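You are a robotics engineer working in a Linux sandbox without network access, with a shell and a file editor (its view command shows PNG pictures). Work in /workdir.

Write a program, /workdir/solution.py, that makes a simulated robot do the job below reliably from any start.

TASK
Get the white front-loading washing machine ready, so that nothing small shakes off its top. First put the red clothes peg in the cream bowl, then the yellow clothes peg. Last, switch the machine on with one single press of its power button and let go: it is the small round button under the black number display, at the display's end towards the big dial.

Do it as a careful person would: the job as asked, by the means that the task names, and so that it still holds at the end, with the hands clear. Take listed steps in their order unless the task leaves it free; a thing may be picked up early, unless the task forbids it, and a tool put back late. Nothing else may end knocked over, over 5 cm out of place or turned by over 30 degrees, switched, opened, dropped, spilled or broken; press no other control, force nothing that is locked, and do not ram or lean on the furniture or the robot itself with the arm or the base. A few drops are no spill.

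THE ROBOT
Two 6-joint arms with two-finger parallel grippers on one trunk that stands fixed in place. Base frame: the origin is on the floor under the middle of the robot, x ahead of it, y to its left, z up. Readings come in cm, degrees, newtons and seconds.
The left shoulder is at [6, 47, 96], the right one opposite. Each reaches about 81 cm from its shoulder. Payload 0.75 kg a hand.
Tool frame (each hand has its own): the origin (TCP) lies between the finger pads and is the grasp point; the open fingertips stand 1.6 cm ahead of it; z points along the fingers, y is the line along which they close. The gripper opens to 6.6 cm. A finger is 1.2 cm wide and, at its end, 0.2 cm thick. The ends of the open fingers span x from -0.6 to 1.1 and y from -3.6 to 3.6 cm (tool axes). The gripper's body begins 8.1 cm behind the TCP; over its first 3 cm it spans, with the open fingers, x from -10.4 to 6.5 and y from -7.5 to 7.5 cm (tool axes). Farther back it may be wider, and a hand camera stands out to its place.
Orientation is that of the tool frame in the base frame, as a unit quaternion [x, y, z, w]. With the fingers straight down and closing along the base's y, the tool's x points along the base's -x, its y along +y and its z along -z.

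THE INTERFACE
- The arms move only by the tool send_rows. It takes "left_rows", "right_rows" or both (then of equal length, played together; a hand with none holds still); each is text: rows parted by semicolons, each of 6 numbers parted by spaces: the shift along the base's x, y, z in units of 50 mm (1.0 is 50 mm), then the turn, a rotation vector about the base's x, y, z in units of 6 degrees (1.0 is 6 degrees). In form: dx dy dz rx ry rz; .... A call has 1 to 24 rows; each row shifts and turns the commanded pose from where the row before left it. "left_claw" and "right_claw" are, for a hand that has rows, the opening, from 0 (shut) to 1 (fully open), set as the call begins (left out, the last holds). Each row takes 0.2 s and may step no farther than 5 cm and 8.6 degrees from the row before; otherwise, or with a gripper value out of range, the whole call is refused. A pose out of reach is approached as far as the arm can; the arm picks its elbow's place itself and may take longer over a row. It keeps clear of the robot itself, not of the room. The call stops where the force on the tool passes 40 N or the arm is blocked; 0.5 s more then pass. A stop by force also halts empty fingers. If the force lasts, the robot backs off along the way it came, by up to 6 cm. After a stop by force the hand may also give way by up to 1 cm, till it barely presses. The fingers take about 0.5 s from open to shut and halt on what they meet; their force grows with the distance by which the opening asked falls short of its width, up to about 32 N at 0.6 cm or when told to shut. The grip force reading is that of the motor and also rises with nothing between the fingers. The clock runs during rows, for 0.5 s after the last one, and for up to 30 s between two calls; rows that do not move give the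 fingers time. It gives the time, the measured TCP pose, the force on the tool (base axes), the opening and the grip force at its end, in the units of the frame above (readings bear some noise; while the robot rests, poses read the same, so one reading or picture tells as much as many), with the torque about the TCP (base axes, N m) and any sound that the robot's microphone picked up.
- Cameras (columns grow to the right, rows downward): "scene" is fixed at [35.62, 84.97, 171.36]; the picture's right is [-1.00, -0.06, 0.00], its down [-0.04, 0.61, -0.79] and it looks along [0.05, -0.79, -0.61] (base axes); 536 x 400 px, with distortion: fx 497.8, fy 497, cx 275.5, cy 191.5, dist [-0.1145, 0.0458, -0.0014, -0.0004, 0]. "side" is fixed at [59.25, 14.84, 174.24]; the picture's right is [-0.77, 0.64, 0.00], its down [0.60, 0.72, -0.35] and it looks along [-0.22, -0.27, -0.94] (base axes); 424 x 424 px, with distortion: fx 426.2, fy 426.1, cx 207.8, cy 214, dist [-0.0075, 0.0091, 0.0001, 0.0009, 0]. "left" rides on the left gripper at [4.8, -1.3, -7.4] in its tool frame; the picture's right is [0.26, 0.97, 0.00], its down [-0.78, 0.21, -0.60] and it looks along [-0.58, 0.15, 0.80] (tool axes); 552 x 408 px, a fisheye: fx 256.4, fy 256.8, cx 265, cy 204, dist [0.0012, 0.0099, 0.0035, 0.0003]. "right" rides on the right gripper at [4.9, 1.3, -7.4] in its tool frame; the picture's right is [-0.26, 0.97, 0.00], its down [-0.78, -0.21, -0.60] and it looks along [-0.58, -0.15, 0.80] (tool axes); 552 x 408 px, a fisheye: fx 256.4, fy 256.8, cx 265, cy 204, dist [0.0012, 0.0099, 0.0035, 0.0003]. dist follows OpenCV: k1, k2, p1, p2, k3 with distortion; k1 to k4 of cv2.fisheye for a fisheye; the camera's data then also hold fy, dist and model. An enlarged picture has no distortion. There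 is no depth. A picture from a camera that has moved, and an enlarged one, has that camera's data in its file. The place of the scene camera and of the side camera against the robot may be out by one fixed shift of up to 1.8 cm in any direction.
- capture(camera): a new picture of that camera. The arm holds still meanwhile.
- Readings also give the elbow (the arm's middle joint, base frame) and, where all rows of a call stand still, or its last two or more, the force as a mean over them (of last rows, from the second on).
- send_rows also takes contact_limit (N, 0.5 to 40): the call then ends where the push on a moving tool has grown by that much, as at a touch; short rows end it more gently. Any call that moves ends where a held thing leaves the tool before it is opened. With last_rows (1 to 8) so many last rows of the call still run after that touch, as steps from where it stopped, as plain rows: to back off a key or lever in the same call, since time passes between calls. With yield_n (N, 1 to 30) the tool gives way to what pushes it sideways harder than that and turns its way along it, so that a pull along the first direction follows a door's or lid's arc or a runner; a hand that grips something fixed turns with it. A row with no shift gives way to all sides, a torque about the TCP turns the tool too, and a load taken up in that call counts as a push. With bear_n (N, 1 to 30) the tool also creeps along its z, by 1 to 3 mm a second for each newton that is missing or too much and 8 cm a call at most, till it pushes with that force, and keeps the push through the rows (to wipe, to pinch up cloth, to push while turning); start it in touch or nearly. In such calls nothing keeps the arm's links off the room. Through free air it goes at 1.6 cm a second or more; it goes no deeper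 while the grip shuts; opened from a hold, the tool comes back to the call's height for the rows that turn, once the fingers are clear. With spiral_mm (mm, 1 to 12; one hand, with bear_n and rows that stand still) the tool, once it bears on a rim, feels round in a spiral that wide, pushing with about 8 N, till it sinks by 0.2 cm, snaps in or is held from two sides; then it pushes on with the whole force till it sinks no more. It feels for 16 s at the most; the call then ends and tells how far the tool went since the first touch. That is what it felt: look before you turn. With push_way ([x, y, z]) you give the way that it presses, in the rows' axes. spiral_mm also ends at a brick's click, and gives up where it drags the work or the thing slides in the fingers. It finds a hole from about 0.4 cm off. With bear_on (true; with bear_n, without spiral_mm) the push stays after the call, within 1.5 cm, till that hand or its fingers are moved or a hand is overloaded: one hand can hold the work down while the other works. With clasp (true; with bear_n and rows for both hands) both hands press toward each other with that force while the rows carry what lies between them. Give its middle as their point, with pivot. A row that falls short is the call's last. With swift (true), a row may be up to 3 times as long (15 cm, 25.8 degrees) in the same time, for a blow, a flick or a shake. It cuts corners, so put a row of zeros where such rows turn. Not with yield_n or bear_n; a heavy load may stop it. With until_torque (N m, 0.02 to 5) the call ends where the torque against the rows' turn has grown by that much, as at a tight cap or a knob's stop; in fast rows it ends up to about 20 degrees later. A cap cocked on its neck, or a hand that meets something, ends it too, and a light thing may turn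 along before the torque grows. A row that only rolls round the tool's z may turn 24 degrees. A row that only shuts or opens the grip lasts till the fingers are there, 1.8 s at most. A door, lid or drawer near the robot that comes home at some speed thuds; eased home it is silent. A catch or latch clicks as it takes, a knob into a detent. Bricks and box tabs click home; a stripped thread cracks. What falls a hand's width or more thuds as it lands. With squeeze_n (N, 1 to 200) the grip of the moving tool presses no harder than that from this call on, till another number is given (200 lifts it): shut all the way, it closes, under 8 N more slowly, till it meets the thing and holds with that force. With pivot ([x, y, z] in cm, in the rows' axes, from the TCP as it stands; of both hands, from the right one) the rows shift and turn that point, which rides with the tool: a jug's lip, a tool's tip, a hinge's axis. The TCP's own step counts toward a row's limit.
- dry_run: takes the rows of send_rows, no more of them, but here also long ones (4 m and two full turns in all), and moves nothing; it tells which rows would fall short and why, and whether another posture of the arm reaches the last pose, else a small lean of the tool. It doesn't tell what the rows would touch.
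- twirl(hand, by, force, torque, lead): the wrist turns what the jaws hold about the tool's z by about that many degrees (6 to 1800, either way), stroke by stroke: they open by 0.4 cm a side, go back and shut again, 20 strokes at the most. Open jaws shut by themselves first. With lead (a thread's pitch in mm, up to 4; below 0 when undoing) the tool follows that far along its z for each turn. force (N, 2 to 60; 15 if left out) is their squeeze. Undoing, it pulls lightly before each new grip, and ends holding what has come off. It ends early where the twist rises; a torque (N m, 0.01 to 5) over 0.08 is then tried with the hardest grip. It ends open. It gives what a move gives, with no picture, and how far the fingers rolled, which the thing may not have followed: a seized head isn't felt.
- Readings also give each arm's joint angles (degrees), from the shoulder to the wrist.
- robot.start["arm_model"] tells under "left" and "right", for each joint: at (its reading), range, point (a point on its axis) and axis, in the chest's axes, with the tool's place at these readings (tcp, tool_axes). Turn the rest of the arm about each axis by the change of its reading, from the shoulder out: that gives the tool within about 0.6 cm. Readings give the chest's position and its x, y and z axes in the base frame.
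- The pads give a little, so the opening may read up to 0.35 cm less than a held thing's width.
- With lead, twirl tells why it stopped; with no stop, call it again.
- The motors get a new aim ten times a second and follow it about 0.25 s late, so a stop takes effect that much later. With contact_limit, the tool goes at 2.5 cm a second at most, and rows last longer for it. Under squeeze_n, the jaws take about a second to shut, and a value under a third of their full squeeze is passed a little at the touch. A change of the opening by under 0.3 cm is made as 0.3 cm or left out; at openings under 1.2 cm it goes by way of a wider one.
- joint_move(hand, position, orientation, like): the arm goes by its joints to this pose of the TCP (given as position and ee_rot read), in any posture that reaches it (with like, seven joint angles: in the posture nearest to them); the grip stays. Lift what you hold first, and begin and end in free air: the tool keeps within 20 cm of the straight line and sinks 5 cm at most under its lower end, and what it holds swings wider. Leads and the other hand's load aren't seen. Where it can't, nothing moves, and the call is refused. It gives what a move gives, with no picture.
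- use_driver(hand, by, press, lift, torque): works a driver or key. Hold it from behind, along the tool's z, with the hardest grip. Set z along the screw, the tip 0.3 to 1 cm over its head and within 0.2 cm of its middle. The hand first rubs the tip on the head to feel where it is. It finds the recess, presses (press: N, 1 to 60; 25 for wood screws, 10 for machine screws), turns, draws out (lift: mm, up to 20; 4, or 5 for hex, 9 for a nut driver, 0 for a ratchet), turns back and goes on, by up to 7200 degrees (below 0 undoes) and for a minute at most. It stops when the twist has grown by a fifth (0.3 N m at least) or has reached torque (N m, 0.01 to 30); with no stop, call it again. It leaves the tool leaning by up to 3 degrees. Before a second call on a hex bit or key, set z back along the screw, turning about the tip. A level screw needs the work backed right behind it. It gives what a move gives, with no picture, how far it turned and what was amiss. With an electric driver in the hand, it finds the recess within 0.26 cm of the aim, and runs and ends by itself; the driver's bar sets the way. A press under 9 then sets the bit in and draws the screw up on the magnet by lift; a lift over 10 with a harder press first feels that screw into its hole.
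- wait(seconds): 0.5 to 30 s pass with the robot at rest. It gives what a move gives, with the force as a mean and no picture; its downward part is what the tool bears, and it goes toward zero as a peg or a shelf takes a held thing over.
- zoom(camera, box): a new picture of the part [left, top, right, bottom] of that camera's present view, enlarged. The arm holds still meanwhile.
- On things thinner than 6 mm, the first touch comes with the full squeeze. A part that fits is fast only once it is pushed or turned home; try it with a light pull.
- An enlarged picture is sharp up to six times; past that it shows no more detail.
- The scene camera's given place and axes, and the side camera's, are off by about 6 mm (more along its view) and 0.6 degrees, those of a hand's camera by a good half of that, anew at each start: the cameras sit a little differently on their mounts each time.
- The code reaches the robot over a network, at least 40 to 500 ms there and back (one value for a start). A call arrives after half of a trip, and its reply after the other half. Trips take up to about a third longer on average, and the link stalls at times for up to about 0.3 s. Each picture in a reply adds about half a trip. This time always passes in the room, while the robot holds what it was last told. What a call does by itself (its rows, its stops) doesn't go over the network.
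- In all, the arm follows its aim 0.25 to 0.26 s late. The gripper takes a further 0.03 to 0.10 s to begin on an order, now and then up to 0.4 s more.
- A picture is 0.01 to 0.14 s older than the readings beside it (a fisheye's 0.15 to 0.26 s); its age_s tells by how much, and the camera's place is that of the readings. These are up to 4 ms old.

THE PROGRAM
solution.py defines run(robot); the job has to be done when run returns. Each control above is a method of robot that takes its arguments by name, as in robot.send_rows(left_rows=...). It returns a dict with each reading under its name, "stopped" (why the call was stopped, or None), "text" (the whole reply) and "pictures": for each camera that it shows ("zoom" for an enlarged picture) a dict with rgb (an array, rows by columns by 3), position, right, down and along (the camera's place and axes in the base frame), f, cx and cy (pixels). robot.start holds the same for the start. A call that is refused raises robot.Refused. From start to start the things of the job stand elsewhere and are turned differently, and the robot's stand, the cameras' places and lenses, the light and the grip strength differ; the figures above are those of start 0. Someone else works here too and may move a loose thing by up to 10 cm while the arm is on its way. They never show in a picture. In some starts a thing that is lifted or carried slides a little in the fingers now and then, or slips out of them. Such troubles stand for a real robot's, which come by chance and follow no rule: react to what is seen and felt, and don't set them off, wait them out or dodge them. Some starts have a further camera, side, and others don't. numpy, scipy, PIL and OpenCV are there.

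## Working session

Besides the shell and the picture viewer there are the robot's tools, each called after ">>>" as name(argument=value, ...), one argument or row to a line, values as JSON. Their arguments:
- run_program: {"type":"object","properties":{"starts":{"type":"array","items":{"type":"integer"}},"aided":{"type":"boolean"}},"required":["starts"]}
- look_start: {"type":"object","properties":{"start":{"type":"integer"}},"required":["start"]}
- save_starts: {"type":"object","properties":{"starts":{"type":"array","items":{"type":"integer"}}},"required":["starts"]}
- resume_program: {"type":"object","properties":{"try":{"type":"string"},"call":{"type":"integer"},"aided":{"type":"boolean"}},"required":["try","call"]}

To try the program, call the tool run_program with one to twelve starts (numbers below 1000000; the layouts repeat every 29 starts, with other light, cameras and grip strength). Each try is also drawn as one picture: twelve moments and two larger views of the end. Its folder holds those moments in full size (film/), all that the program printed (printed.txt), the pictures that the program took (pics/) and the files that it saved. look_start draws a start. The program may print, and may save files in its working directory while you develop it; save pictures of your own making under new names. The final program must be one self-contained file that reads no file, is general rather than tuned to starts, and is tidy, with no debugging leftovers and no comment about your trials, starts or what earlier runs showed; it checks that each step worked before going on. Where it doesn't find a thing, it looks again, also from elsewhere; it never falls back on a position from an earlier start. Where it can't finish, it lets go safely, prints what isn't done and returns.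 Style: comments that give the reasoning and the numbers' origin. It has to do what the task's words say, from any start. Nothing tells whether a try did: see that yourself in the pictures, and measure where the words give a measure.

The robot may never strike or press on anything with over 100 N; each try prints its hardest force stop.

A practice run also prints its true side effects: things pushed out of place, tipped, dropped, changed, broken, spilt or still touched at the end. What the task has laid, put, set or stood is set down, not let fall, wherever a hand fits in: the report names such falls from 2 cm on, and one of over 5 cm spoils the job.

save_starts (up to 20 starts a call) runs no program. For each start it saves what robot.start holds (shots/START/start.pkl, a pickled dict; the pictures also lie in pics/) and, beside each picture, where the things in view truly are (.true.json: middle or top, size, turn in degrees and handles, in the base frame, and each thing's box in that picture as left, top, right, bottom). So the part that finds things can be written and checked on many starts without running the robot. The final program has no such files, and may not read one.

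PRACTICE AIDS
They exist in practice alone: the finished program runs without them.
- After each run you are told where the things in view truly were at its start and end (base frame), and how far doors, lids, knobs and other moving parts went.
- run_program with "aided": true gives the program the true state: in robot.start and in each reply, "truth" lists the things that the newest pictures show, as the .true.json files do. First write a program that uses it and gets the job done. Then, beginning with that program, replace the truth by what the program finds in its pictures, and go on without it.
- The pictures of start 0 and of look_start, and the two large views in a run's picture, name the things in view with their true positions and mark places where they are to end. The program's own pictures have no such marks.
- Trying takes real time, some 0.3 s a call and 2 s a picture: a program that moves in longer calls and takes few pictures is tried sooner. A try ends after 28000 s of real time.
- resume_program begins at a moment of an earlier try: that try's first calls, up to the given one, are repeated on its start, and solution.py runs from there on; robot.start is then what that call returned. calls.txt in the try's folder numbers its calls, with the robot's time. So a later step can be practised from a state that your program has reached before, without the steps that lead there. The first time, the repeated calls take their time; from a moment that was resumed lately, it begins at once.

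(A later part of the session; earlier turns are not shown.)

>>> run_program(
  starts=[7,22,19,11],
  aided=true,
)

```text
start 7: the program ran to its end; ended at 179 s after 108 calls; force stops 0; side effects: none; picture: runs/017_start7/film.png
truly, at the start (base frame, cm): clothes peg middle [52.3, -28.8, 85.5], turned -57.0 degrees; crumb bowl middle [66.7, -22.7, 88.2], turned 44.0 degrees; clothes peg middle [56.4, -15.9, 85.5], turned -124.0 degrees; washing machine power button middle [39.2, -1.0, 76.0], slid to -0.0 (shut 0.0, open 0.2); right laundry drawer middle [50.8, -39.5, 129.6], slid to 0.0 (shut 0.0, open 21.8); washing machine start button middle [31.7, -8.4, 76.0], slid to -0.0 (shut 0.0, open 0.2); washing machine program dial middle [49.5, 10.6, 77.6], turned to 0.0 degrees (shut 0.0, open 315.0); clothes peg jaw middle [53.0, -28.4, 85.5], turned to -0.0 degrees (shut 0.0, open 14.0); clothes peg jaw middle [57.0, -16.5, 85.5], turned to -0.0 degrees (shut 0.0, open 14.0)
truly, at the end (base frame, cm): clothes peg middle [63.1, -18.7, 85.9], turned 27.0 degrees; crumb bowl middle [63.1, -18.6, 88.2], turned 44.0 degrees; clothes peg middle [56.4, -15.9, 85.5], turned -124.0 degrees; washing machine power button middle [39.2, -1.0, 76.0], slid to -0.0 (shut 0.0, open 0.2); clothes peg jaw middle [57.0, -16.5, 85.5], turned to -0.0 degrees (shut 0.0, open 14.0); clothes peg jaw middle [62.8, -17.9, 85.9], turned to -0.0 degrees (shut 0.0, open 14.0); washing machine start button middle [31.7, -8.4, 76.0], slid to -0.0 (shut 0.0, open 0.2); right laundry drawer middle [50.8, -39.5, 129.6], slid to 0.0 (shut 0.0, open 21.8); washing machine program dial middle [49.5, 10.6, 77.6], turned to 0.0 degrees (shut 0.0, open 315.0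)
truly, parts that move: washing machine power button slides from 0 (shut) to 2 (open) mm: -0 at the start, -0 to -0 on the way, -0 at the end; right laundry drawer slides from 0 (shut) to 218 (open) mm: 0 at the start, 0 to 0 on the way, 0 at the end; washing machine start button slides from 0 (shut) to 2 (open) mm: -0 at the start, -0 to -0 on the way, -0 at the end; washing machine program dial turns from 0 (shut) to 315 (open) degrees: 0 at the start, 0 to 0 on the way, 0 at the end; clothes peg jaw turns from 0 (shut) to 14 (open) degrees: -0 at the start, -0 to -0 on the way, -0 at the end; clothes peg jaw turns from 0 (shut) to 14 (open) degrees: -0 at the start, -0 to -0 on the way, -0 at the end; clothes peg jaw turns from 0 (shut) to 14 (open) degrees: -0 at the start, -0 to -0 on the way, -0 at the end; clothes peg jaw turns from 0 (shut) to 14 (open) degrees: -0 at the start, -0 to -0 on the way, -0 at the end
7 [ 51.49 -31.44  84.91] [2.6, 1.7, 7.8]
   down 0.42 [ 51.52 -31.43  84.9 ] [0.7, 2.8, 12.2]
   shut 1.09 31.7 [-0.06 -0.09 -0.1 ]
   hold 1.09
bowl [ 67.44 -24.05] [ 65.84 -19.8 ] 0.3
bowl [ 63.69 -20.45] [ 63.54 -19.8 ] 0.63
   hold 1.09
release [-0.36 -0.17  1.66] low 0.9 tilt 26 56.0
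   follow [ 0.   -0.25] 0.4 0.4 False
   at [0.02 0.03 0.27]
   hold 1.09
   follow [-0.15 -0.15] 0.56 0.56 False
in bowl red 6.3 [-0.18 -0.09 -0.05  0.13  0.59  0.64]
Trying again, since the yellow peg can't be reached.
   follow [0.25 0.  ] 0.52 0.52 False
in bowl yellow 0.0 [0.08 0.28 0.3  0.31 0.32 0.33]
   follow [-0.15 -0.1 ] 0.59 0.59 False
in bowl yellow 0.0 [0.   0.26 0.28 0.3  0.31 0.31]
   follow [0.4 0. ] 0.72 0.72 False
Trying again, since the yellow peg can't be reached.
   follow [1.85 0.55] 0.49 0.49 False
in bowl yellow 0.0 [0.   0.29 0.31 0.31 0.32 0.32]
   follow [ 0.   -0.15] 0.63 0.63 False
in bowl yellow 0.0 [0.   0.26 0.28 0.3  0.31 0.31]
   follow [ 0.25 -0.15] 0.74 0.74 False
Trying again, since the yellow peg can't be reached.
   follow [1.6  0.55] 0.49 0.49 False
in bowl yellow 0.0 [0.   0.28 0.3  0.31 0.31 0.32]
   follow [ 0.  -0.1] 0.59 0.59 False
in bowl yellow 0.0 [0.   0.26 0.28 0.3  0.31 0.31]
   follow [ 0.1  -0.15] 0.76 0.76 False
Trying again, since the yellow peg can't be reached.
   follow [1.75 0.1 ] 0.46 0.46 False
in bowl yellow 0.0 [0.   0.28 0.3  0.31 0.31 0.32]
   follow [-0.15 -0.1 ] 0.58 0.58 False
in bowl yellow 0.0 [0.   0.27 0.29 0.3  0.31 0.31]
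   follow [ 0.25 -0.15] 0.72 0.72 False
Trying again, since the yellow peg can't be reached.
   follow [1.6  0.55] 0.46 0.46 False
in bowl yellow 0.0 [0.   0.28 0.3  0.31 0.31 0.32]
   follow [-0.15 -0.1 ] 0.57 0.57 False
in bowl yellow 0.0 [0.   0.27 0.29 0.3  0.31 0.31]
   follow [ 0.1  -0.15] 0.72 0.72 False
Trying again, since the yellow peg can't be reached.
   follow [1.75 0.4 ] 0.43 0.43 False
in bowl yellow 0.0 [0.   0.27 0.3  0.31 0.31 0.32]
   follow [-0.25 -0.1 ] 0.58 0.58 False
in bowl yellow 0.0 [0.   0.26 0.28 0.3  0.31 0.31]
   follow [-0.05 -0.15] 0.73 0.73 False
Trying again, since the yellow peg can't be reached.
   follow [-0.15 -0.15] 0.64 0.64 False
in bowl yellow 0.0 [0.03 0.27 0.3  0.31 0.31 0.32]
   follow [-0.25 -0.15] 0.59 0.59 False
in bowl yellow 0.0 [0.   0.26 0.28 0.3  0.31 0.31]
   follow [ 0.15 -0.25] 0.75 0.75 False
Stopped, since the yellow peg can't be reached. Not done: the yellow peg is not in the bowl; the machine is not on.
calls 108 views 52

start 22: the program ran to its end; ended at 168 s after 106 calls; force stops 0; side effects: crumb bowl was pushed out of place; picture: runs/017_start22/film.png
truly, at the start (base frame, cm): clothes peg middle [53.0, -17.4, 85.5], turned 41.0 degrees; crumb bowl middle [69.7, -9.1, 88.2], turned -70.0 degrees; clothes peg middle [58.6, 2.4, 85.5], turned -26.0 degrees; washing machine power button middle [39.2, -1.0, 76.0], slid to -0.0 (shut 0.0, open 0.2); clothes peg jaw middle [52.6, -16.7, 85.5], turned to -0.0 degrees (shut 0.0, open 14.0); washing machine start button middle [31.7, -8.4, 76.0], slid to -0.0 (shut 0.0, open 0.2); right laundry drawer middle [50.8, -39.5, 129.6], slid to 0.0 (shut 0.0, open 21.8); clothes peg jaw middle [59.1, 3.1, 85.5], turned to -0.0 degrees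 (shut 0.0, open 14.0); washing machine program dial middle [49.5, 10.6, 77.6], turned to 0.0 degrees (shut 0.0, open 315.0)
truly, at the end (base frame, cm): clothes peg middle [65.6, -13.7, 85.6], turned 34.0 degrees; crumb bowl middle [65.4, -13.4, 88.2], turned -76.0 degrees; clothes peg middle [65.0, -12.7, 86.6], turned 34.0 degrees; washing machine power button middle [39.2, -1.0, 76.0], slid to -0.0 (shut 0.0, open 0.2); washing machine start button middle [31.7, -8.4, 76.0], slid to -0.0 (shut 0.0, open 0.2); washing machine program dial middle [49.5, 10.6, 77.6], turned to 0.0 degrees (shut 0.0, open 315.0); clothes peg jaw middle [65.7, -13.5, 86.4], turned to -0.0 degrees (shut 0.0, open 14.0); clothes peg jaw middle [65.0, -12.6, 85.8], turned to -0.0 degrees (shut 0.0, open 14.0); right laundry drawer middle [50.8, -39.5, 129.6], slid to 0.0 (shut 0.0, open 21.8)
truly, parts that move: washing machine power button slides from 0 (shut) to 2 (open) mm: -0 at the start, -0 to 1.5 on the way, -0 at the end; clothes peg jaw turns from 0 (shut) to 14 (open) degrees: -0 at the start, -0 to -0 on the way, -0 at the end; washing machine start button slides from 0 (shut) to 2 (open) mm: -0 at the start, -0 to -0 on the way, -0 at the end; right laundry drawer slides from 0 (shut) to 218 (open) mm: 0 at the start, 0 to 0 on the way, 0 at the end; clothes peg jaw turns from 0 (shut) to 14 (open) degrees: -0 at the start, -0 to -0 on the way, -0 at the end; washing machine program dial turns from 0 (shut) to 315 (open) degrees: 0 at the start, 0 to 0 on the way, 0 at the end; washing machine soap drawer slides from 0 (shut) to 200 (open) mm: 0 at the start, 0 to 0 on the way, 0 at the end; clothes peg jaw turns from 0 (shut) to 14 (open) degrees: -0 at the start, -0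 to -0 on the way, -0 at the end
bowl [ 70.89 -10.6 ] [69.39 -9.15] 0.82
grasp red [ 52.44 -16.95] 41 (0.5, 0, 20, 0, 3.8)
   follow [0.35 0.25] 0.81 0.81 False
grasp red [ 52.42 -16.92] 41 (0.5, 0, 20, 0, 3.8)
   follow [1.35 1.1 ] 0.46 0.46 False
   down 0 [ 53.97 -18.05  85.98] [3.3, 1.4, 5.6]
   down 0 [ 53.94 -18.06  85.7 ] [4.5, 3.1, 5.8]
   down 0 [ 53.91 -18.1   85.35] [2.4, 2.3, 6.0]
   down 0 [ 53.92 -18.09  85.07] [4.1, 3.1, 5.5]
   down 0.14 [ 53.96 -18.09  84.96] [6.3, 2.3, 12.5]
   down 0.38 [ 53.97 -18.09  84.95] [5.9, 2.7, 14.5]
   shut 1.09 24.2 [ 0.27 -0.37 -0.04]
   hold 1.09
bowl [69.39 -9.15] [69.49 -9.05] 0.7
   hold 1.09
release [1.03 0.62 4.3 ] low 1.8 tilt 56 58.7
   follow [0.5  0.75] 0.37 0.44 False
   at [-0.17 -0.06 -0.12]
   hold 1.09
   follow [-0.15 -0.15] 0.57 0.57 False
in bowl red 4.7 [-0.19 -0.16 -0.13 -0.07  0.61  0.64]
grasp yellow [58.79  3.08] -26 (0.5, 50, 50, 0, 5.3)
   follow [0.75 0.  ] 0.45 0.45 False
grasp yellow [58.71  2.97] -26 (0.5, 50, 50, 0, 5.3)
   follow [2.45 1.2 ] 0.22 0.21 False
   down 0 [60.42  0.51 86.06] [4.9, 6.0, 5.0]
   down 0.01 [60.43  0.52 85.82] [3.8, 7.1, 5.4]
   down 0 [60.43  0.48 85.52] [4.6, 5.8, 4.5]
   down 0 [60.44  0.49 85.04] [2.7, 3.4, 5.1]
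   down 0.23 [60.48  0.49 85.02] [-1.4, -1.7, 7.0]
   shut 1.17 23.8 [0.02 0.1  0.01]
   hold 1.15
bowl [69.49 -9.05] [69.34 -9.05] 0.54
   hold 1.14
release [0.69 0.41 4.34] low 3.6 tilt 54 58.9
   follow [4.5  0.75] 0.23 0.49 False
   at [-0.11 -0.03 -0.32]
   hold 1.14
   follow [-0.15 -0.15] 0.61 0.61 False
in bowl yellow 4.0 [0.11 0.27 0.31 0.32 0.51 0.53]
panel [39.93 -2.35 75.83] [ -2.26  -2.37 -44.27] [0.   0.   0.   0.41 0.18 0.3 ]
panel [39.45 -2.27 75.81] [ -2.26  -1.85 -45.08] [-0.   -0.3  -0.01 -0.57 -0.05  2.01]
panel [39.41 -2.16 75.83] [ -1.5   -0.97 -47.11] [ 0.   -0.29 -0.21 -0.27  0.4   3.14]
panel [39.34 -1.99 75.96] [ -1.21  -1.44 -46.35] [-0.   -0.19 -0.27 -0.47  0.33  3.12]
shift [-0.27  0.15  0.24]
  CALL 101 None click
   pressed 1 0.02 [-0.65 -0.11 -0.31] [-17.73   4.88   8.  ]
lit 0.47
Both pegs are in the bowl, and the machine is on.
calls 106 views 35

start 19: the program ran to its end; ended at 171 s after 104 calls; force stops 0; side effects: none; picture: runs/017_start19/film.png
truly, at the start (base frame, cm): clothes peg middle [45.0, -22.9, 85.5], turned 47.0 degrees; crumb bowl middle [62.3, -8.3, 88.2], turned 130.0 degrees; clothes peg middle [57.3, 4.5, 85.5], turned -121.0 degrees; washing machine power button middle [42.7, -4.5, 76.0], slid to -0.0 (shut 0.0, open 0.2); clothes peg jaw middle [44.5, -22.2, 85.5], turned to -0.0 degrees (shut 0.0, open 14.0); washing machine start button middle [35.3, -11.9, 76.0], slid to -0.0 (shut 0.0, open 0.2); right laundry drawer middle [54.4, -43.1, 129.6], slid to 0.0 (shut 0.0, open 21.8); clothes peg jaw middle [57.9, 3.9, 85.5], turned to -0.0 degrees (shut 0.0, open 14.0); washing machine program dial middle [53.1, 7.0, 77.6], turned to 0.0 degrees (shut 0.0, open 315.0);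 washing powder box middle [67.5, 14.6, 97.5], turned -135.0 degrees
truly, at the end (base frame, cm): clothes peg middle [62.4, -8.7, 86.0], turned 34.0 degrees; crumb bowl middle [62.3, -8.3, 88.2], turned 130.0 degrees; clothes peg middle [62.0, -7.5, 86.9], turned -117.0 degrees; washing machine power button middle [42.7, -4.5, 76.0], slid to -0.0 (shut 0.0, open 0.2); washing machine start button middle [35.3, -11.9, 76.0], slid to -0.0 (shut 0.0, open 0.2); clothes peg jaw middle [62.0, -8.0, 85.9], turned to -0.0 degrees (shut 0.0, open 14.0); clothes peg jaw middle [62.6, -8.0, 87.0], turned to -0.0 degrees (shut 0.0, open 14.0); right laundry drawer middle [54.4, -43.1, 129.6], slid to 0.0 (shut 0.0, open 21.8); washing machine program dial middle [53.1, 7.0, 77.6], turned to 0.0 degrees (shut 0.0, open 315.0); washing powder box middle [67.5, 14.6, 97.5], turned -135.0 degrees
truly, parts that move: washing machine power button slides from 0 (shut) to 2 (open) mm: -0 at the start, -0 to 1.4 on the way, -0 at the end; clothes peg jaw turns from 0 (shut) to 14 (open) degrees: -0 at the start, -0 to -0 on the way, -0 at the end; washing machine start button slides from 0 (shut) to 2 (open) mm: -0 at the start, -0 to -0 on the way, -0 at the end; right laundry drawer slides from 0 (shut) to 218 (open) mm: 0 at the start, 0 to 0 on the way, 0 at the end; clothes peg jaw turns from 0 (shut) to 14 (open) degrees: -0 at the start, -0 to -0 on the way, -0 at the end; washing machine program dial turns from 0 (shut) to 315 (open) degrees: 0 at the start, 0 to 0 on the way, 0 at the end; washing machine soap drawer slides from 0 (shut) to 200 (open) mm: 0 at the start, 0 to 0 on the way, 0 at the end; clothes peg jaw turns from 0 (shut) to 14 (open) degrees: -0 at the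 start, -0 to -0 on the way, -0 at the end
bowl [61.69 -8.3 ] [61.94 -8.05] 0.64
grasp red [ 44.59 -22.24] 49 (0.5, 0, 30, 0, 3.8)
   follow [-0.25 -0.1 ] 0.58 0.58 False
grasp red [ 43.97 -22.39] 47 (0.5, 0, 30, 0, 3.8)
   follow [0.8  0.15] 0.55 0.55 False
   down 0 [ 45.79 -23.19  86.  ] [3.2, 0.9, 7.8]
   down 0 [ 45.74 -23.17  85.74] [3.1, 1.6, 7.6]
   down 0 [ 45.79 -23.15  85.44] [3.8, 0.8, 8.1]
   down 0 [ 45.73 -23.16  85.15] [3.4, 0.9, 6.7]
   down 0.08 [ 45.8  -23.11  84.98] [1.0, -0.4, 10.7]
   down 0.33 [ 45.85 -23.09  84.97] [0.8, -2.1, 13.6]
   shut 1.06 33.0 [ 0.28 -0.03 -0.06]
   hold 1.06
bowl [61.94 -8.05] [61.79 -8.05] 0.63
   hold 1.06
release [0.33 0.23 1.76] low 0.9 tilt 36 57.7
   follow [-0.15  0.  ] 0.52 0.52 False
   at [-0.02  0.02  0.04]
   hold 1.03
   follow [0. 0.] 0.48 0.48 False
in bowl red 5.8 [-0.19 -0.13 -0.04  0.07  0.58  0.62]
grasp yellow [56.98  4.32] -121 (1.6, 140, 50, 0, 5.0)
   follow [-0.15  0.  ] 0.71 0.71 False
grasp yellow [56.88  4.42] -121 (1.6, 140, 50, 0, 5.0)
   follow [0.  0.1] 0.43 0.43 False
   down 0 [57.22  0.89 86.04] [3.9, 6.0, 5.5]
   down 0 [57.21  0.87 85.77] [4.5, 6.5, 6.2]
   down 0 [57.21  0.83 85.45] [3.3, 5.2, 5.8]
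   down 0 [57.17  0.77 84.96] [-5.3, -5.6, 5.6]
   down 0.26 [57.25  0.85 84.96] [1.7, 4.2, 5.5]
   shut 0.99 33.0 [ 0.29 -0.12 -0.05]
   hold 0.99
bowl [61.79 -8.05] [61.79 -8.15] 0.52
   hold 0.99
release [0.   0.   3.19] low 1.6 tilt 32 57.0
   follow [0. 0.] 0.58 0.58 False
   at [-0.01 -0.05 -0.14]
   hold 0.99
   follow [0.   0.15] 0.52 0.52 False
in bowl yellow 9.1 [0.08 0.23 0.29 0.43 0.51 0.53]
panel [44.63 -5.46 76.07] [  0.51  -2.5  -47.75] [-0.   -0.29 -0.3   0.32 -1.21 -0.38]
panel [43.7  -5.35 76.16] [  0.98  -1.37 -45.7 ] [-0.   -0.56 -0.4  -1.3  -1.37 -0.29]
panel [43.65 -5.49 76.02] [ -0.26  -0.94 -46.43] [-0.   -0.58 -0.39 -1.45 -1.31 -0.78]
panel [43.47 -5.63 76.01] [ -0.43  -0.73 -46.09] [ 0.   -0.35 -0.52 -1.66 -1.54 -0.92]
shift [-0.07  0.21  0.24]
  CALL 99 None click
   pressed 1 0.06 [-0.73  0.04 -0.17] [-23.09   5.29   8.9 ]
lit 0.41
Both pegs are in the bowl, and the machine is on.
calls 104 views 34

start 11: the program ran to its end; ended at 290 s after 151 calls; force stops 0; side effects: none; picture: runs/017_start11/film.png
truly, at the start (base frame, cm): clothes peg middle [54.5, -21.0, 85.5], turned -59.0 degrees; crumb bowl middle [62.1, -4.2, 88.2], turned 151.0 degrees; clothes peg middle [50.1, 3.6, 85.5], turned -58.0 degrees; washing machine power button middle [39.2, -1.0, 76.0], slid to -0.0 (shut 0.0, open 0.2); right laundry drawer middle [50.8, -39.5, 129.6], slid to 0.0 (shut 0.0, open 21.8); clothes peg jaw middle [50.9, 3.9, 85.5], turned to -0.0 degrees (shut 0.0, open 14.0); clothes peg jaw middle [55.3, -20.7, 85.5], turned to -0.0 degrees (shut 0.0, open 14.0); washing machine start button middle [31.7, -8.4, 76.0], slid to -0.0 (shut 0.0, open 0.2); washing machine program dial middle [49.5, 10.6, 77.6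], turned to 0.0 degrees (shut 0.0, open 315.0); washing powder box middle [64.2, 17.8, 97.5], turned -135.0 degrees
truly, at the end (base frame, cm): clothes peg middle [62.4, -4.6, 85.9], turned 36.0 degrees; crumb bowl middle [62.1, -4.2, 88.2], turned 151.0 degrees; clothes peg middle [50.1, 3.6, 85.5], turned -58.0 degrees; washing machine power button middle [39.2, -1.0, 76.0], slid to -0.0 (shut 0.0, open 0.2); washing machine start button middle [31.7, -8.4, 76.0], slid to -0.0 (shut 0.0, open 0.2); right laundry drawer middle [50.8, -39.5, 129.6], slid to 0.0 (shut 0.0, open 21.8); clothes peg jaw middle [62.0, -3.9, 85.9], turned to -0.0 degrees (shut 0.0, open 14.0); clothes peg jaw middle [50.9, 3.9, 85.5], turned to -0.0 degrees (shut 0.0, open 14.0); washing powder box middle [64.2, 17.8, 97.5], turned -135.0 degrees; washing machine program dial middle [49.5, 10.6, 77.6], turned to 0.0 degrees (shut 0.0, open 315.0)
truly, parts that move: washing machine power button slides from 0 (shut) to 2 (open) mm: -0 at the start, -0 to -0 on the way, -0 at the end; right laundry drawer slides from 0 (shut) to 218 (open) mm: 0 at the start, 0 to 0 on the way, 0 at the end; clothes peg jaw turns from 0 (shut) to 14 (open) degrees: -0 at the start, -0 to -0 on the way, -0 at the end; clothes peg jaw turns from 0 (shut) to 14 (open) degrees: -0 at the start, -0 to -0 on the way, -0 at the end; washing machine start button slides from 0 (shut) to 2 (open) mm: -0 at the start, -0 to -0 on the way, -0 at the end; washing machine program dial turns from 0 (shut) to 315 (open) degrees: 0 at the start, 0 to 0 on the way, 0 at the end; washing machine soap drawer slides from 0 (shut) to 200 (open) mm: 0 at the start, 0 to 0 on the way, 0 at the end; clothes peg jaw turns from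 0 (shut) to 14 (open) degrees: -0 at the start, -0 to -0 on the way, -0 at the end
28 0.29 0.3 ]
   follow [0.  0.1] 0.65 0.65 False
in bowl yellow 0.0 [0.   0.23 0.27 0.28 0.29 0.3 ]
   follow [0.3  0.95] 0.4 0.4 False
   follow [0.   0.25] 0.67 0.67 False
   follow [0.25 0.1 ] 0.81 0.81 False
grasp yellow [50.45  3.33] -59 (0.5, 135, 30, -6, 5.1499999999999995)
   follow [5.2  7.35] 0.18 0.13 False
grasp yellow [50.39  3.33] -59 (0.5, 135, 30, -6, 5.1499999999999995)
   follow [11.2   9.35] 0.12 0.09 False
Trying again, since the yellow peg is no longer where it was.
   follow [0.8 6.9] 0.3 0.47 False
in bowl yellow 0.0 [0.09 0.21 0.27 0.29 0.3  0.3 ]
   follow [0.   0.15] 0.65 0.65 False
in bowl yellow 0.0 [0.   0.24 0.27 0.28 0.29 0.29]
   follow [0.3 0.8] 0.41 0.41 False
Trying again, since the yellow peg can't be reached.
   follow [-0.3  0. ] 0.66 0.66 False
in bowl yellow 0.0 [0.01 0.23 0.28 0.29 0.29 0.3 ]
   follow [0.   0.15] 0.62 0.62 False
in bowl yellow 0.0 [0.   0.24 0.28 0.29 0.29 0.3 ]
   follow [0.4 1.2] 0.38 0.38 False
   follow [0.25 0.35] 0.67 0.67 False
   follow [0.25 0.25] 0.79 0.79 False
grasp yellow [50.48  3.35] -59 (0.5, 135, 30, -6, 5.1499999999999995)
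   follow [5.35 7.2 ] 0.2 0.14 False
grasp yellow [50.35  3.3 ] -58 (0.5, 135, 30, -6, 5.1499999999999995)
   follow [11.35  9.05] 0.13 0.09 False
Trying again, since the yellow peg is no longer where it was.
   follow [0.25 0.25] 0.52 0.52 False
in bowl yellow 0.0 [0.1  0.21 0.27 0.28 0.3  0.3 ]
   follow [0.   0.15] 0.65 0.65 False
in bowl yellow 0.0 [0.   0.23 0.27 0.28 0.29 0.29]
   follow [0.25 0.8 ] 0.38 0.38 False
Trying again, since the yellow peg can't be reached.
   follow [0. 0.] 0.7 0.7 False
in bowl yellow 0.0 [0.01 0.23 0.27 0.29 0.29 0.3 ]
   follow [0.   0.15] 0.65 0.65 False
in bowl yellow 0.0 [0.   0.24 0.27 0.28 0.29 0.3 ]
   follow [0.25 0.75] 0.37 0.37 False
   follow [0.1  0.35] 0.69 0.69 False
   follow [0.4  0.25] 0.8 0.8 False
grasp yellow [50.45  3.3 ] -59 (0.5, 135, 30, -6, 5.1499999999999995)
   follow [6.15 7.25] 0.17 0.15 False
grasp yellow [50.39  3.32] -58 (0.5, 135, 30, -6, 5.1499999999999995)
   follow [-7.95 10.15] 0.22 0.1 False
Trying again, since the yellow peg can't be reached.
   follow [ 0.1  -0.05] 0.53 0.53 False
in bowl yellow 0.0 [0.09 0.21 0.27 0.28 0.3  0.3 ]
   follow [0.  0.1] 0.64 0.64 False
in bowl yellow 0.0 [0.   0.24 0.27 0.28 0.29 0.3 ]
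   follow [0.3  0.95] 0.38 0.38 False
Stopped, since the yellow peg can't be reached. Not done: the yellow peg is not in the bowl; the machine is not on.
calls 151 views 74
```

```bash
cd /workdir; ls; ls dev dev/src runs; wc -l dev/src/*; cat dev/src/10_head.py dev/src/20_view.py
```

```text
dev
pics
runs
shots
solution.py
start0
summ.py
dev:
base.py
bowl0.py
build.sh
calib.py
dv.py
ed.py
err0.py
fing.py
geo.py
grip.py
harness.py
kin.py
layouts.py
lib.py
mont.py
mv.py
panel0.py
pegshape.py
plot.py
reach.py
src
t_b2.py
t_b3.py
t_bowl.py
t_sight.py
t_size.py
tips0.py

dev/src:
10_head.py
20_view.py
30_arm.py
40_sight.py
50_pegs.py
60_button.py
90_run.py

runs:
003_start0
004_start0
005_start4
006_start11
006_start15
006_start5
006_start7
007_start1
007_start14
007_start16
007_start19
007_start21
007_start22
007_start7
007_start9
008_start14
008_start4
008_start7
009_start14
010_start14
010_start4
010_start7
011_start0
011_start1
012_start0
012_start1
013_start1
014_start1
015_start1
016_start1
016_start11
016_start14
016_start15
016_start4
016_start5
016_start7
016_start9
017_start11
017_start19
017_start22
017_start7
   71 dev/src/10_head.py
  186 dev/src/20_view.py
  217 dev/src/30_arm.py
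  136 dev/src/40_sight.py
  430 dev/src/50_pegs.py
   96 dev/src/60_button.py
   47 dev/src/90_run.py
 1183 total
"""Put the red, then the yellow clothes peg into the bowl, and switch the washing machine on.

The right arm handles the pegs and the left one presses the button. The readings of these
light arms are centimetres off, so each arm calibrates itself on what its hand camera sees,
and every last move is aimed from a close look. Units are cm, degrees and newtons.
"""
from itertools import product
from typing import NamedTuple

import cv2
import numpy as np
from scipy import ndimage
from scipy.optimize import least_squares
from scipy.spatial import cKDTree
from scipy.spatial.distance import pdist
from scipy.spatial.transform import Rotation

UP = np.array([0.0, 0.0, 1.0])
NOTHING = np.empty((0, 3))

# The arm, from its model: shoulder to elbow, elbow to wrist, wrist to TCP.
UPPER_ARM, FOREARM, HAND = 30.58, 30.0, 20.0
SHOULDERS = {"left": np.array([6.0, 47.0, 96.0]), "right": np.array([6.0, -47.0, 96.0])}
# How far the wrist is sent from the shoulder. With the elbow nearly straight, the joints'
# friction reads as 35 N at the first of these and as the 40 N that stop a move at the second.
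EASY_REACH, FULL_REACH = 57.5, 59.0
SAG = 2.3  # how far friction and weight can leave a rising hand below its command
JOINT_DOUBT = np.array([1.0, 1.0, 1.0, 3.0, 3.0, 3.0])  # how far off each joint's zero may be

# The gripper in its tool frame, measured in pictures of it.
FULL_GAP = 6.6
EMPTY_GAP = 0.35  # half of a peg's thinnest part
# A finger's outline: x, z, and how far its inner and outer face lie beyond the gap.
FINGER = [(3.05, -7.0, 0.4, 2.4), (3.05, -4.2, 0.4, 2.4), (0.89, 1.6, 0.0, 0.1),
          (-0.1, 1.6, 0.0, 0.1), (-3.0, -5.0, 0.5, 2.3), (-3.0, -7.0, 0.5, 2.3)]
# The fingertip's edges that the hand camera sees: x, y beyond the gap, z.
TIP_OUTLINE = np.array([(1.35, 1.32, -1.0), (0.89, -0.02, 1.6),
                        (-0.1, -0.03, 1.6), (-0.99, 0.2, -1.0)])
TIP = np.array([0.4, 0.0, 1.6])  # middle of the fingertips
PINCH = np.array([0.6, 0.0, 0.9])  # middle of the part that holds a thing 1 cm high
# The rest of the right hand: outlines in x and z, each with the y from and to which it reaches.
HAND_PARTS = [([(-2.6, -7), (3.2, -7), (3.2, -9.7), (-2.6, -9.7)], (-7.5, 7.5)),  # the fingers' rail
              ([(4.7, -7.7), (5.75, -6.85), (6.6, -7.9), (5, -9)], (-0.3, 2.9)),  # the camera
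              ([(-10.4, -9.5), (-2.6, -9.5), (-2.6, -13), (-10.4, -13)], (-2.5, 2.5)),  # a bracket
              ([(-3.5, -9.7), (3.5, -9.7), (3.5, -22), (-3.5, -22)], (-3.5, 3.5))]  # the wrist

# The machine and the things on it.
TOP = 85.0  # height of the machine's top
COLOURS = ("red", "yellow")  # of the pegs, in the order asked for
# A peg lies flat as a wedge: 7.2 long, 1.0 high, 0.7 wide at its mouth (+x), 1.8 at its tail.
PEG = np.array([(x, side * half, z) for x, half in ((3.6, 0.35), (-3.6, 0.9))
                for side in (-1, 1) for z in (-0.5, 0.5)])
PEG_ENDS = np.array([(3.6, 0.0, 0.0), (-3.6, 0.0, 0.0)])
PEG_LEVEL = TOP + 0.5
BOWL_PROFILE = np.array([(4.0, 0.0), (5.5, 1.3), (6.5, 3.5), (7.25, 6.25)])  # outer radius, height
BOWL_INSIDE = np.array([(3.7, 0.45), (5.1, 1.6), (6.1, 3.6), (6.85, 6.25)])
BOWL_RADIUS, BOWL_HEIGHT = BOWL_PROFILE[-1]
CARTON_HEIGHT = 25.0
# The wall cupboard over the machine: its underside, and the heading of its front, which
# passes 17 cm or more to the right of the right shoulder.
CUPBOARD_LEVEL, CUPBOARD_HEADING, CUPBOARD_ASIDE = 121.0, 45.0, 17.0
# The panel's frame has its origin at the foot of the power button, x into the machine,
# y towards the dial and z up. The display's corners in it:
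DISPLAY = np.array([(0, 2.55, 2.0), (0, 2.55, 5.2), (0, -12.45, 5.2), (0, -12.45, 2.0)])
BUTTON_LEVEL, BUTTON_RADIUS, BUTTON_PROUD = 76.0, 0.8, 0.45


class Trouble(Exception):
    """A step did not work."""


# ---------------------------------------------------------------- geometry

def unit(vector):
    return vector / np.linalg.norm(vector, axis=-1, keepdims=True)


def turn(rotation_vector):
    """Matrix of a rotation vector given in degrees."""
    return cv2.Rodrigues(np.radians(np.asarray(rotation_vector, float)))[0]


def level(heading):
    """Level unit vector(s) at a heading in degrees."""
    angle = np.radians(heading)
    return np.stack([np.cos(angle), np.sin(angle), np.zeros_like(angle)], axis=-1)


def heading_of(vector):
    return np.degrees(np.arctan2(vector[1], vector[0]))


def flat(vector):
    return vector * [1, 1, 0]


def apart(one, other):
    """Level distance between two places."""
    return np.linalg.norm(flat(one - other))


def wrap(angle, period=360):
    return (angle + period / 2) % period - period / 2


def tool_axes(heading, tilt, lean=0):
    """Fingers down, then tilted forward towards the heading and leant sideways.
    The hand camera is on the near side and looks along the heading."""
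    down = np.diag([-1.0, 1.0, -1.0])
    return turn([0, 0, heading]) @ turn([lean, 0, 0]) @ turn([0, -tilt, 0]) @ down


def trace(corners, spacing):
    """Points along a line of corners, about `spacing` apart."""
    corners = np.asarray(corners, float)
    return np.vstack([np.linspace(a, b, 2 + int(np.linalg.norm(b - a) / spacing))
                      for a, b in zip(corners, corners[1:])])


def grid(spans, step):
    """All shifts within the spans (one for each of x, y, z), `step` apart."""
    ticks = [step * np.arange(-round(span / step), round(span / step) + 1) for span in spans]
    return np.stack(np.meshgrid(*ticks, indexing="ij"), axis=-1).reshape(-1, 3)


def finger_points(gap, side, spacing=0.6):
    """Points on the edges of one finger (side is -1 or 1), in the tool frame."""
    inner = [(x, side * (gap / 2 + y), z) for x, z, y, _ in FINGER]
    outer = [(x, side * (gap / 2 + y), z) for x, z, _, y in FINGER]
    return np.vstack([trace(inner, spacing), trace(outer, spacing)])


def part_points(outline, reach):
    """Points on the edges of one of HAND_PARTS."""
    faces = [trace([(x, y, z) for x, z in outline + outline[:1]], 1.2) for y in reach]
    return np.vstack(faces + [trace([(x, y, z) for y in reach], 1.2) for x, z in outline])


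HAND_BODY = np.vstack([part_points(*part) for part in HAND_PARTS])


class Pose(NamedTuple):
    """A frame: its origin and, as columns, its axes."""
    position: np.ndarray
    axes: np.ndarray

    def place(self, points):
        """From this frame into the base frame."""
        return self.position + points @ self.axes.T

    def local(self, points):
        """From the base frame into this frame."""
        return (points - self.position) @ self.axes

    def carry(self, other):
        return Pose(self.place(other.position), self.axes @ other.axes)

    def shifted(self, shift):
        return Pose(self.position + shift, self.axes)


def tip_at(place, axes, tip=TIP):
    """The tool's pose that has this point of the fingertips at the place."""
    return Pose(place - axes @ tip, axes)


def turn_between(start, end):
    """Rotation vector in degrees that takes the axes `start` to `end`."""
    return Rotation.from_matrix(end @ start.T).as_rotvec(degrees=True)


class View:
    """A picture with its lens and the place of its camera."""

    def __init__(self, picture):
        self.rgb = picture["rgb"]
        axes = np.column_stack([picture["right"], picture["down"], picture["along"]])
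        self.camera = Pose(np.array(picture["position"], float),
                           Rotation.from_matrix(axes).as_matrix())
        self.focal = np.array([picture["f"], picture.get("fy", picture["f"])])
        self.centre = np.array([picture["cx"], picture["cy"]])
        self.fisheye = picture.get("model") == "fisheye"
        self.dist = np.array(picture.get("dist", np.zeros(5)), float)
        self.clear = np.ones(self.rgb.shape[:2], np.uint8)  # 0 where the world is hidden
        if self.fisheye:  # its corners are black
            rows, columns = np.indices(self.clear.shape)
            self.clear[np.hypot(columns - self.centre[0], rows - self.centre[1]) > 262] = 0

    def _stretch(self, radius):
        """The lens's radial distortion; its tangential part stays under a pixel."""
        terms = self.dist if self.fisheye else self.dist[[0, 1, 4]]
        return 1 + sum(k * radius ** (2 * n + 2) for n, k in enumerate(terms))

    def project(self, points):
        local = self.camera.local(points)
        aside = np.linalg.norm(local[..., :2], axis=-1, keepdims=True) + 1e-9
        angle = np.minimum(np.arctan2(aside, local[..., 2:]), 1.45)
        radius = angle if self.fisheye else np.tan(angle)
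        stretch = self._stretch(np.minimum(radius, 1.5))
        return local[..., :2] / aside * radius * stretch * self.focal + self.centre

    def rays(self, pixels):
        """Unit rays through pixels, in the base frame."""
        plane = (np.asarray(pixels, float) - self.centre) / self.focal
        seen = np.linalg.norm(plane, axis=-1, keepdims=True) + 1e-9
        radius = seen
        for _ in range(6):
            radius = seen / self._stretch(radius)
        angle = radius if self.fisheye else np.arctan(radius)
        local = np.concatenate([plane / seen * np.sin(angle), np.cos(angle)], axis=-1)
        return local @ self.camera.axes.T

    def on_level(self, pixels, height):
        """Where the pixels' rays meet a level; far away if they point above it."""
        rays, eye = self.rays(pixels), self.camera.position
        return eye + rays * (height - eye[2]) / np.minimum(rays[..., 2:], -0.02)

    def sample(self, image, pixels):
        """Values of a one-channel image at pixels; NaN outside it or where it is hidden."""
        image = np.where(self.clear > 0, image, np.nan).astype(np.float32)
        return ndimage.map_coordinates(image, [pixels[..., 1], pixels[..., 0]], order=1, cval=np.nan)

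    def grey(self, blur=0.8):
        return cv2.GaussianBlur(self.rgb.astype(np.float32).mean(axis=2), (0, 0), blur)


def image_normals(pixels):
    """Unit normals of an outline given as a row of pixels (next to last axis)."""
    tangent = np.gradient(pixels, axis=-2)
    return unit(tangent[..., ::-1] * [1, -1] + 1e-9)


def step_across(view, image, edges, shifts, width):
    """For each shift of the edges (rows of points), by how much the image is brighter on
    their left, as the picture shows them, than on their right, summed along them."""
    pixels = view.project(edges + shifts[:, None, None])
    left = width * image_normals(pixels)
    return np.nansum(view.sample(image, pixels + left) - view.sample(image, pixels - left), axis=(1, 2))


def sides_of(corners, count=12):
    """Rows of points along the sides from corner to corner, short of the corners."""
    return np.array([np.linspace(a, b, count + 2)[1:-1] for a, b in zip(corners, corners[1:])])


def align_dark(view, edges):
    """The shift, up to 1.2 cm each way, that lays the edges round a black thing on their right."""
    shift = np.zeros(3)
    pixels_per_cm = view.focal[0] / np.linalg.norm(edges.mean(axis=(0, 1)) - view.camera.position)
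    for span, step in ((1.2, 0.24), (0.3, 0.1), (0.12, 0.04)):
        width = max(1.5, 0.9 * step * pixels_per_cm)
        brightness = view.grey(blur=width / 2)
        shifts = shift + grid([span] * 3, step)
        shift = shifts[np.argmax(step_across(view, np.minimum(brightness, 200), edges, shifts, width))]
    return shift
```

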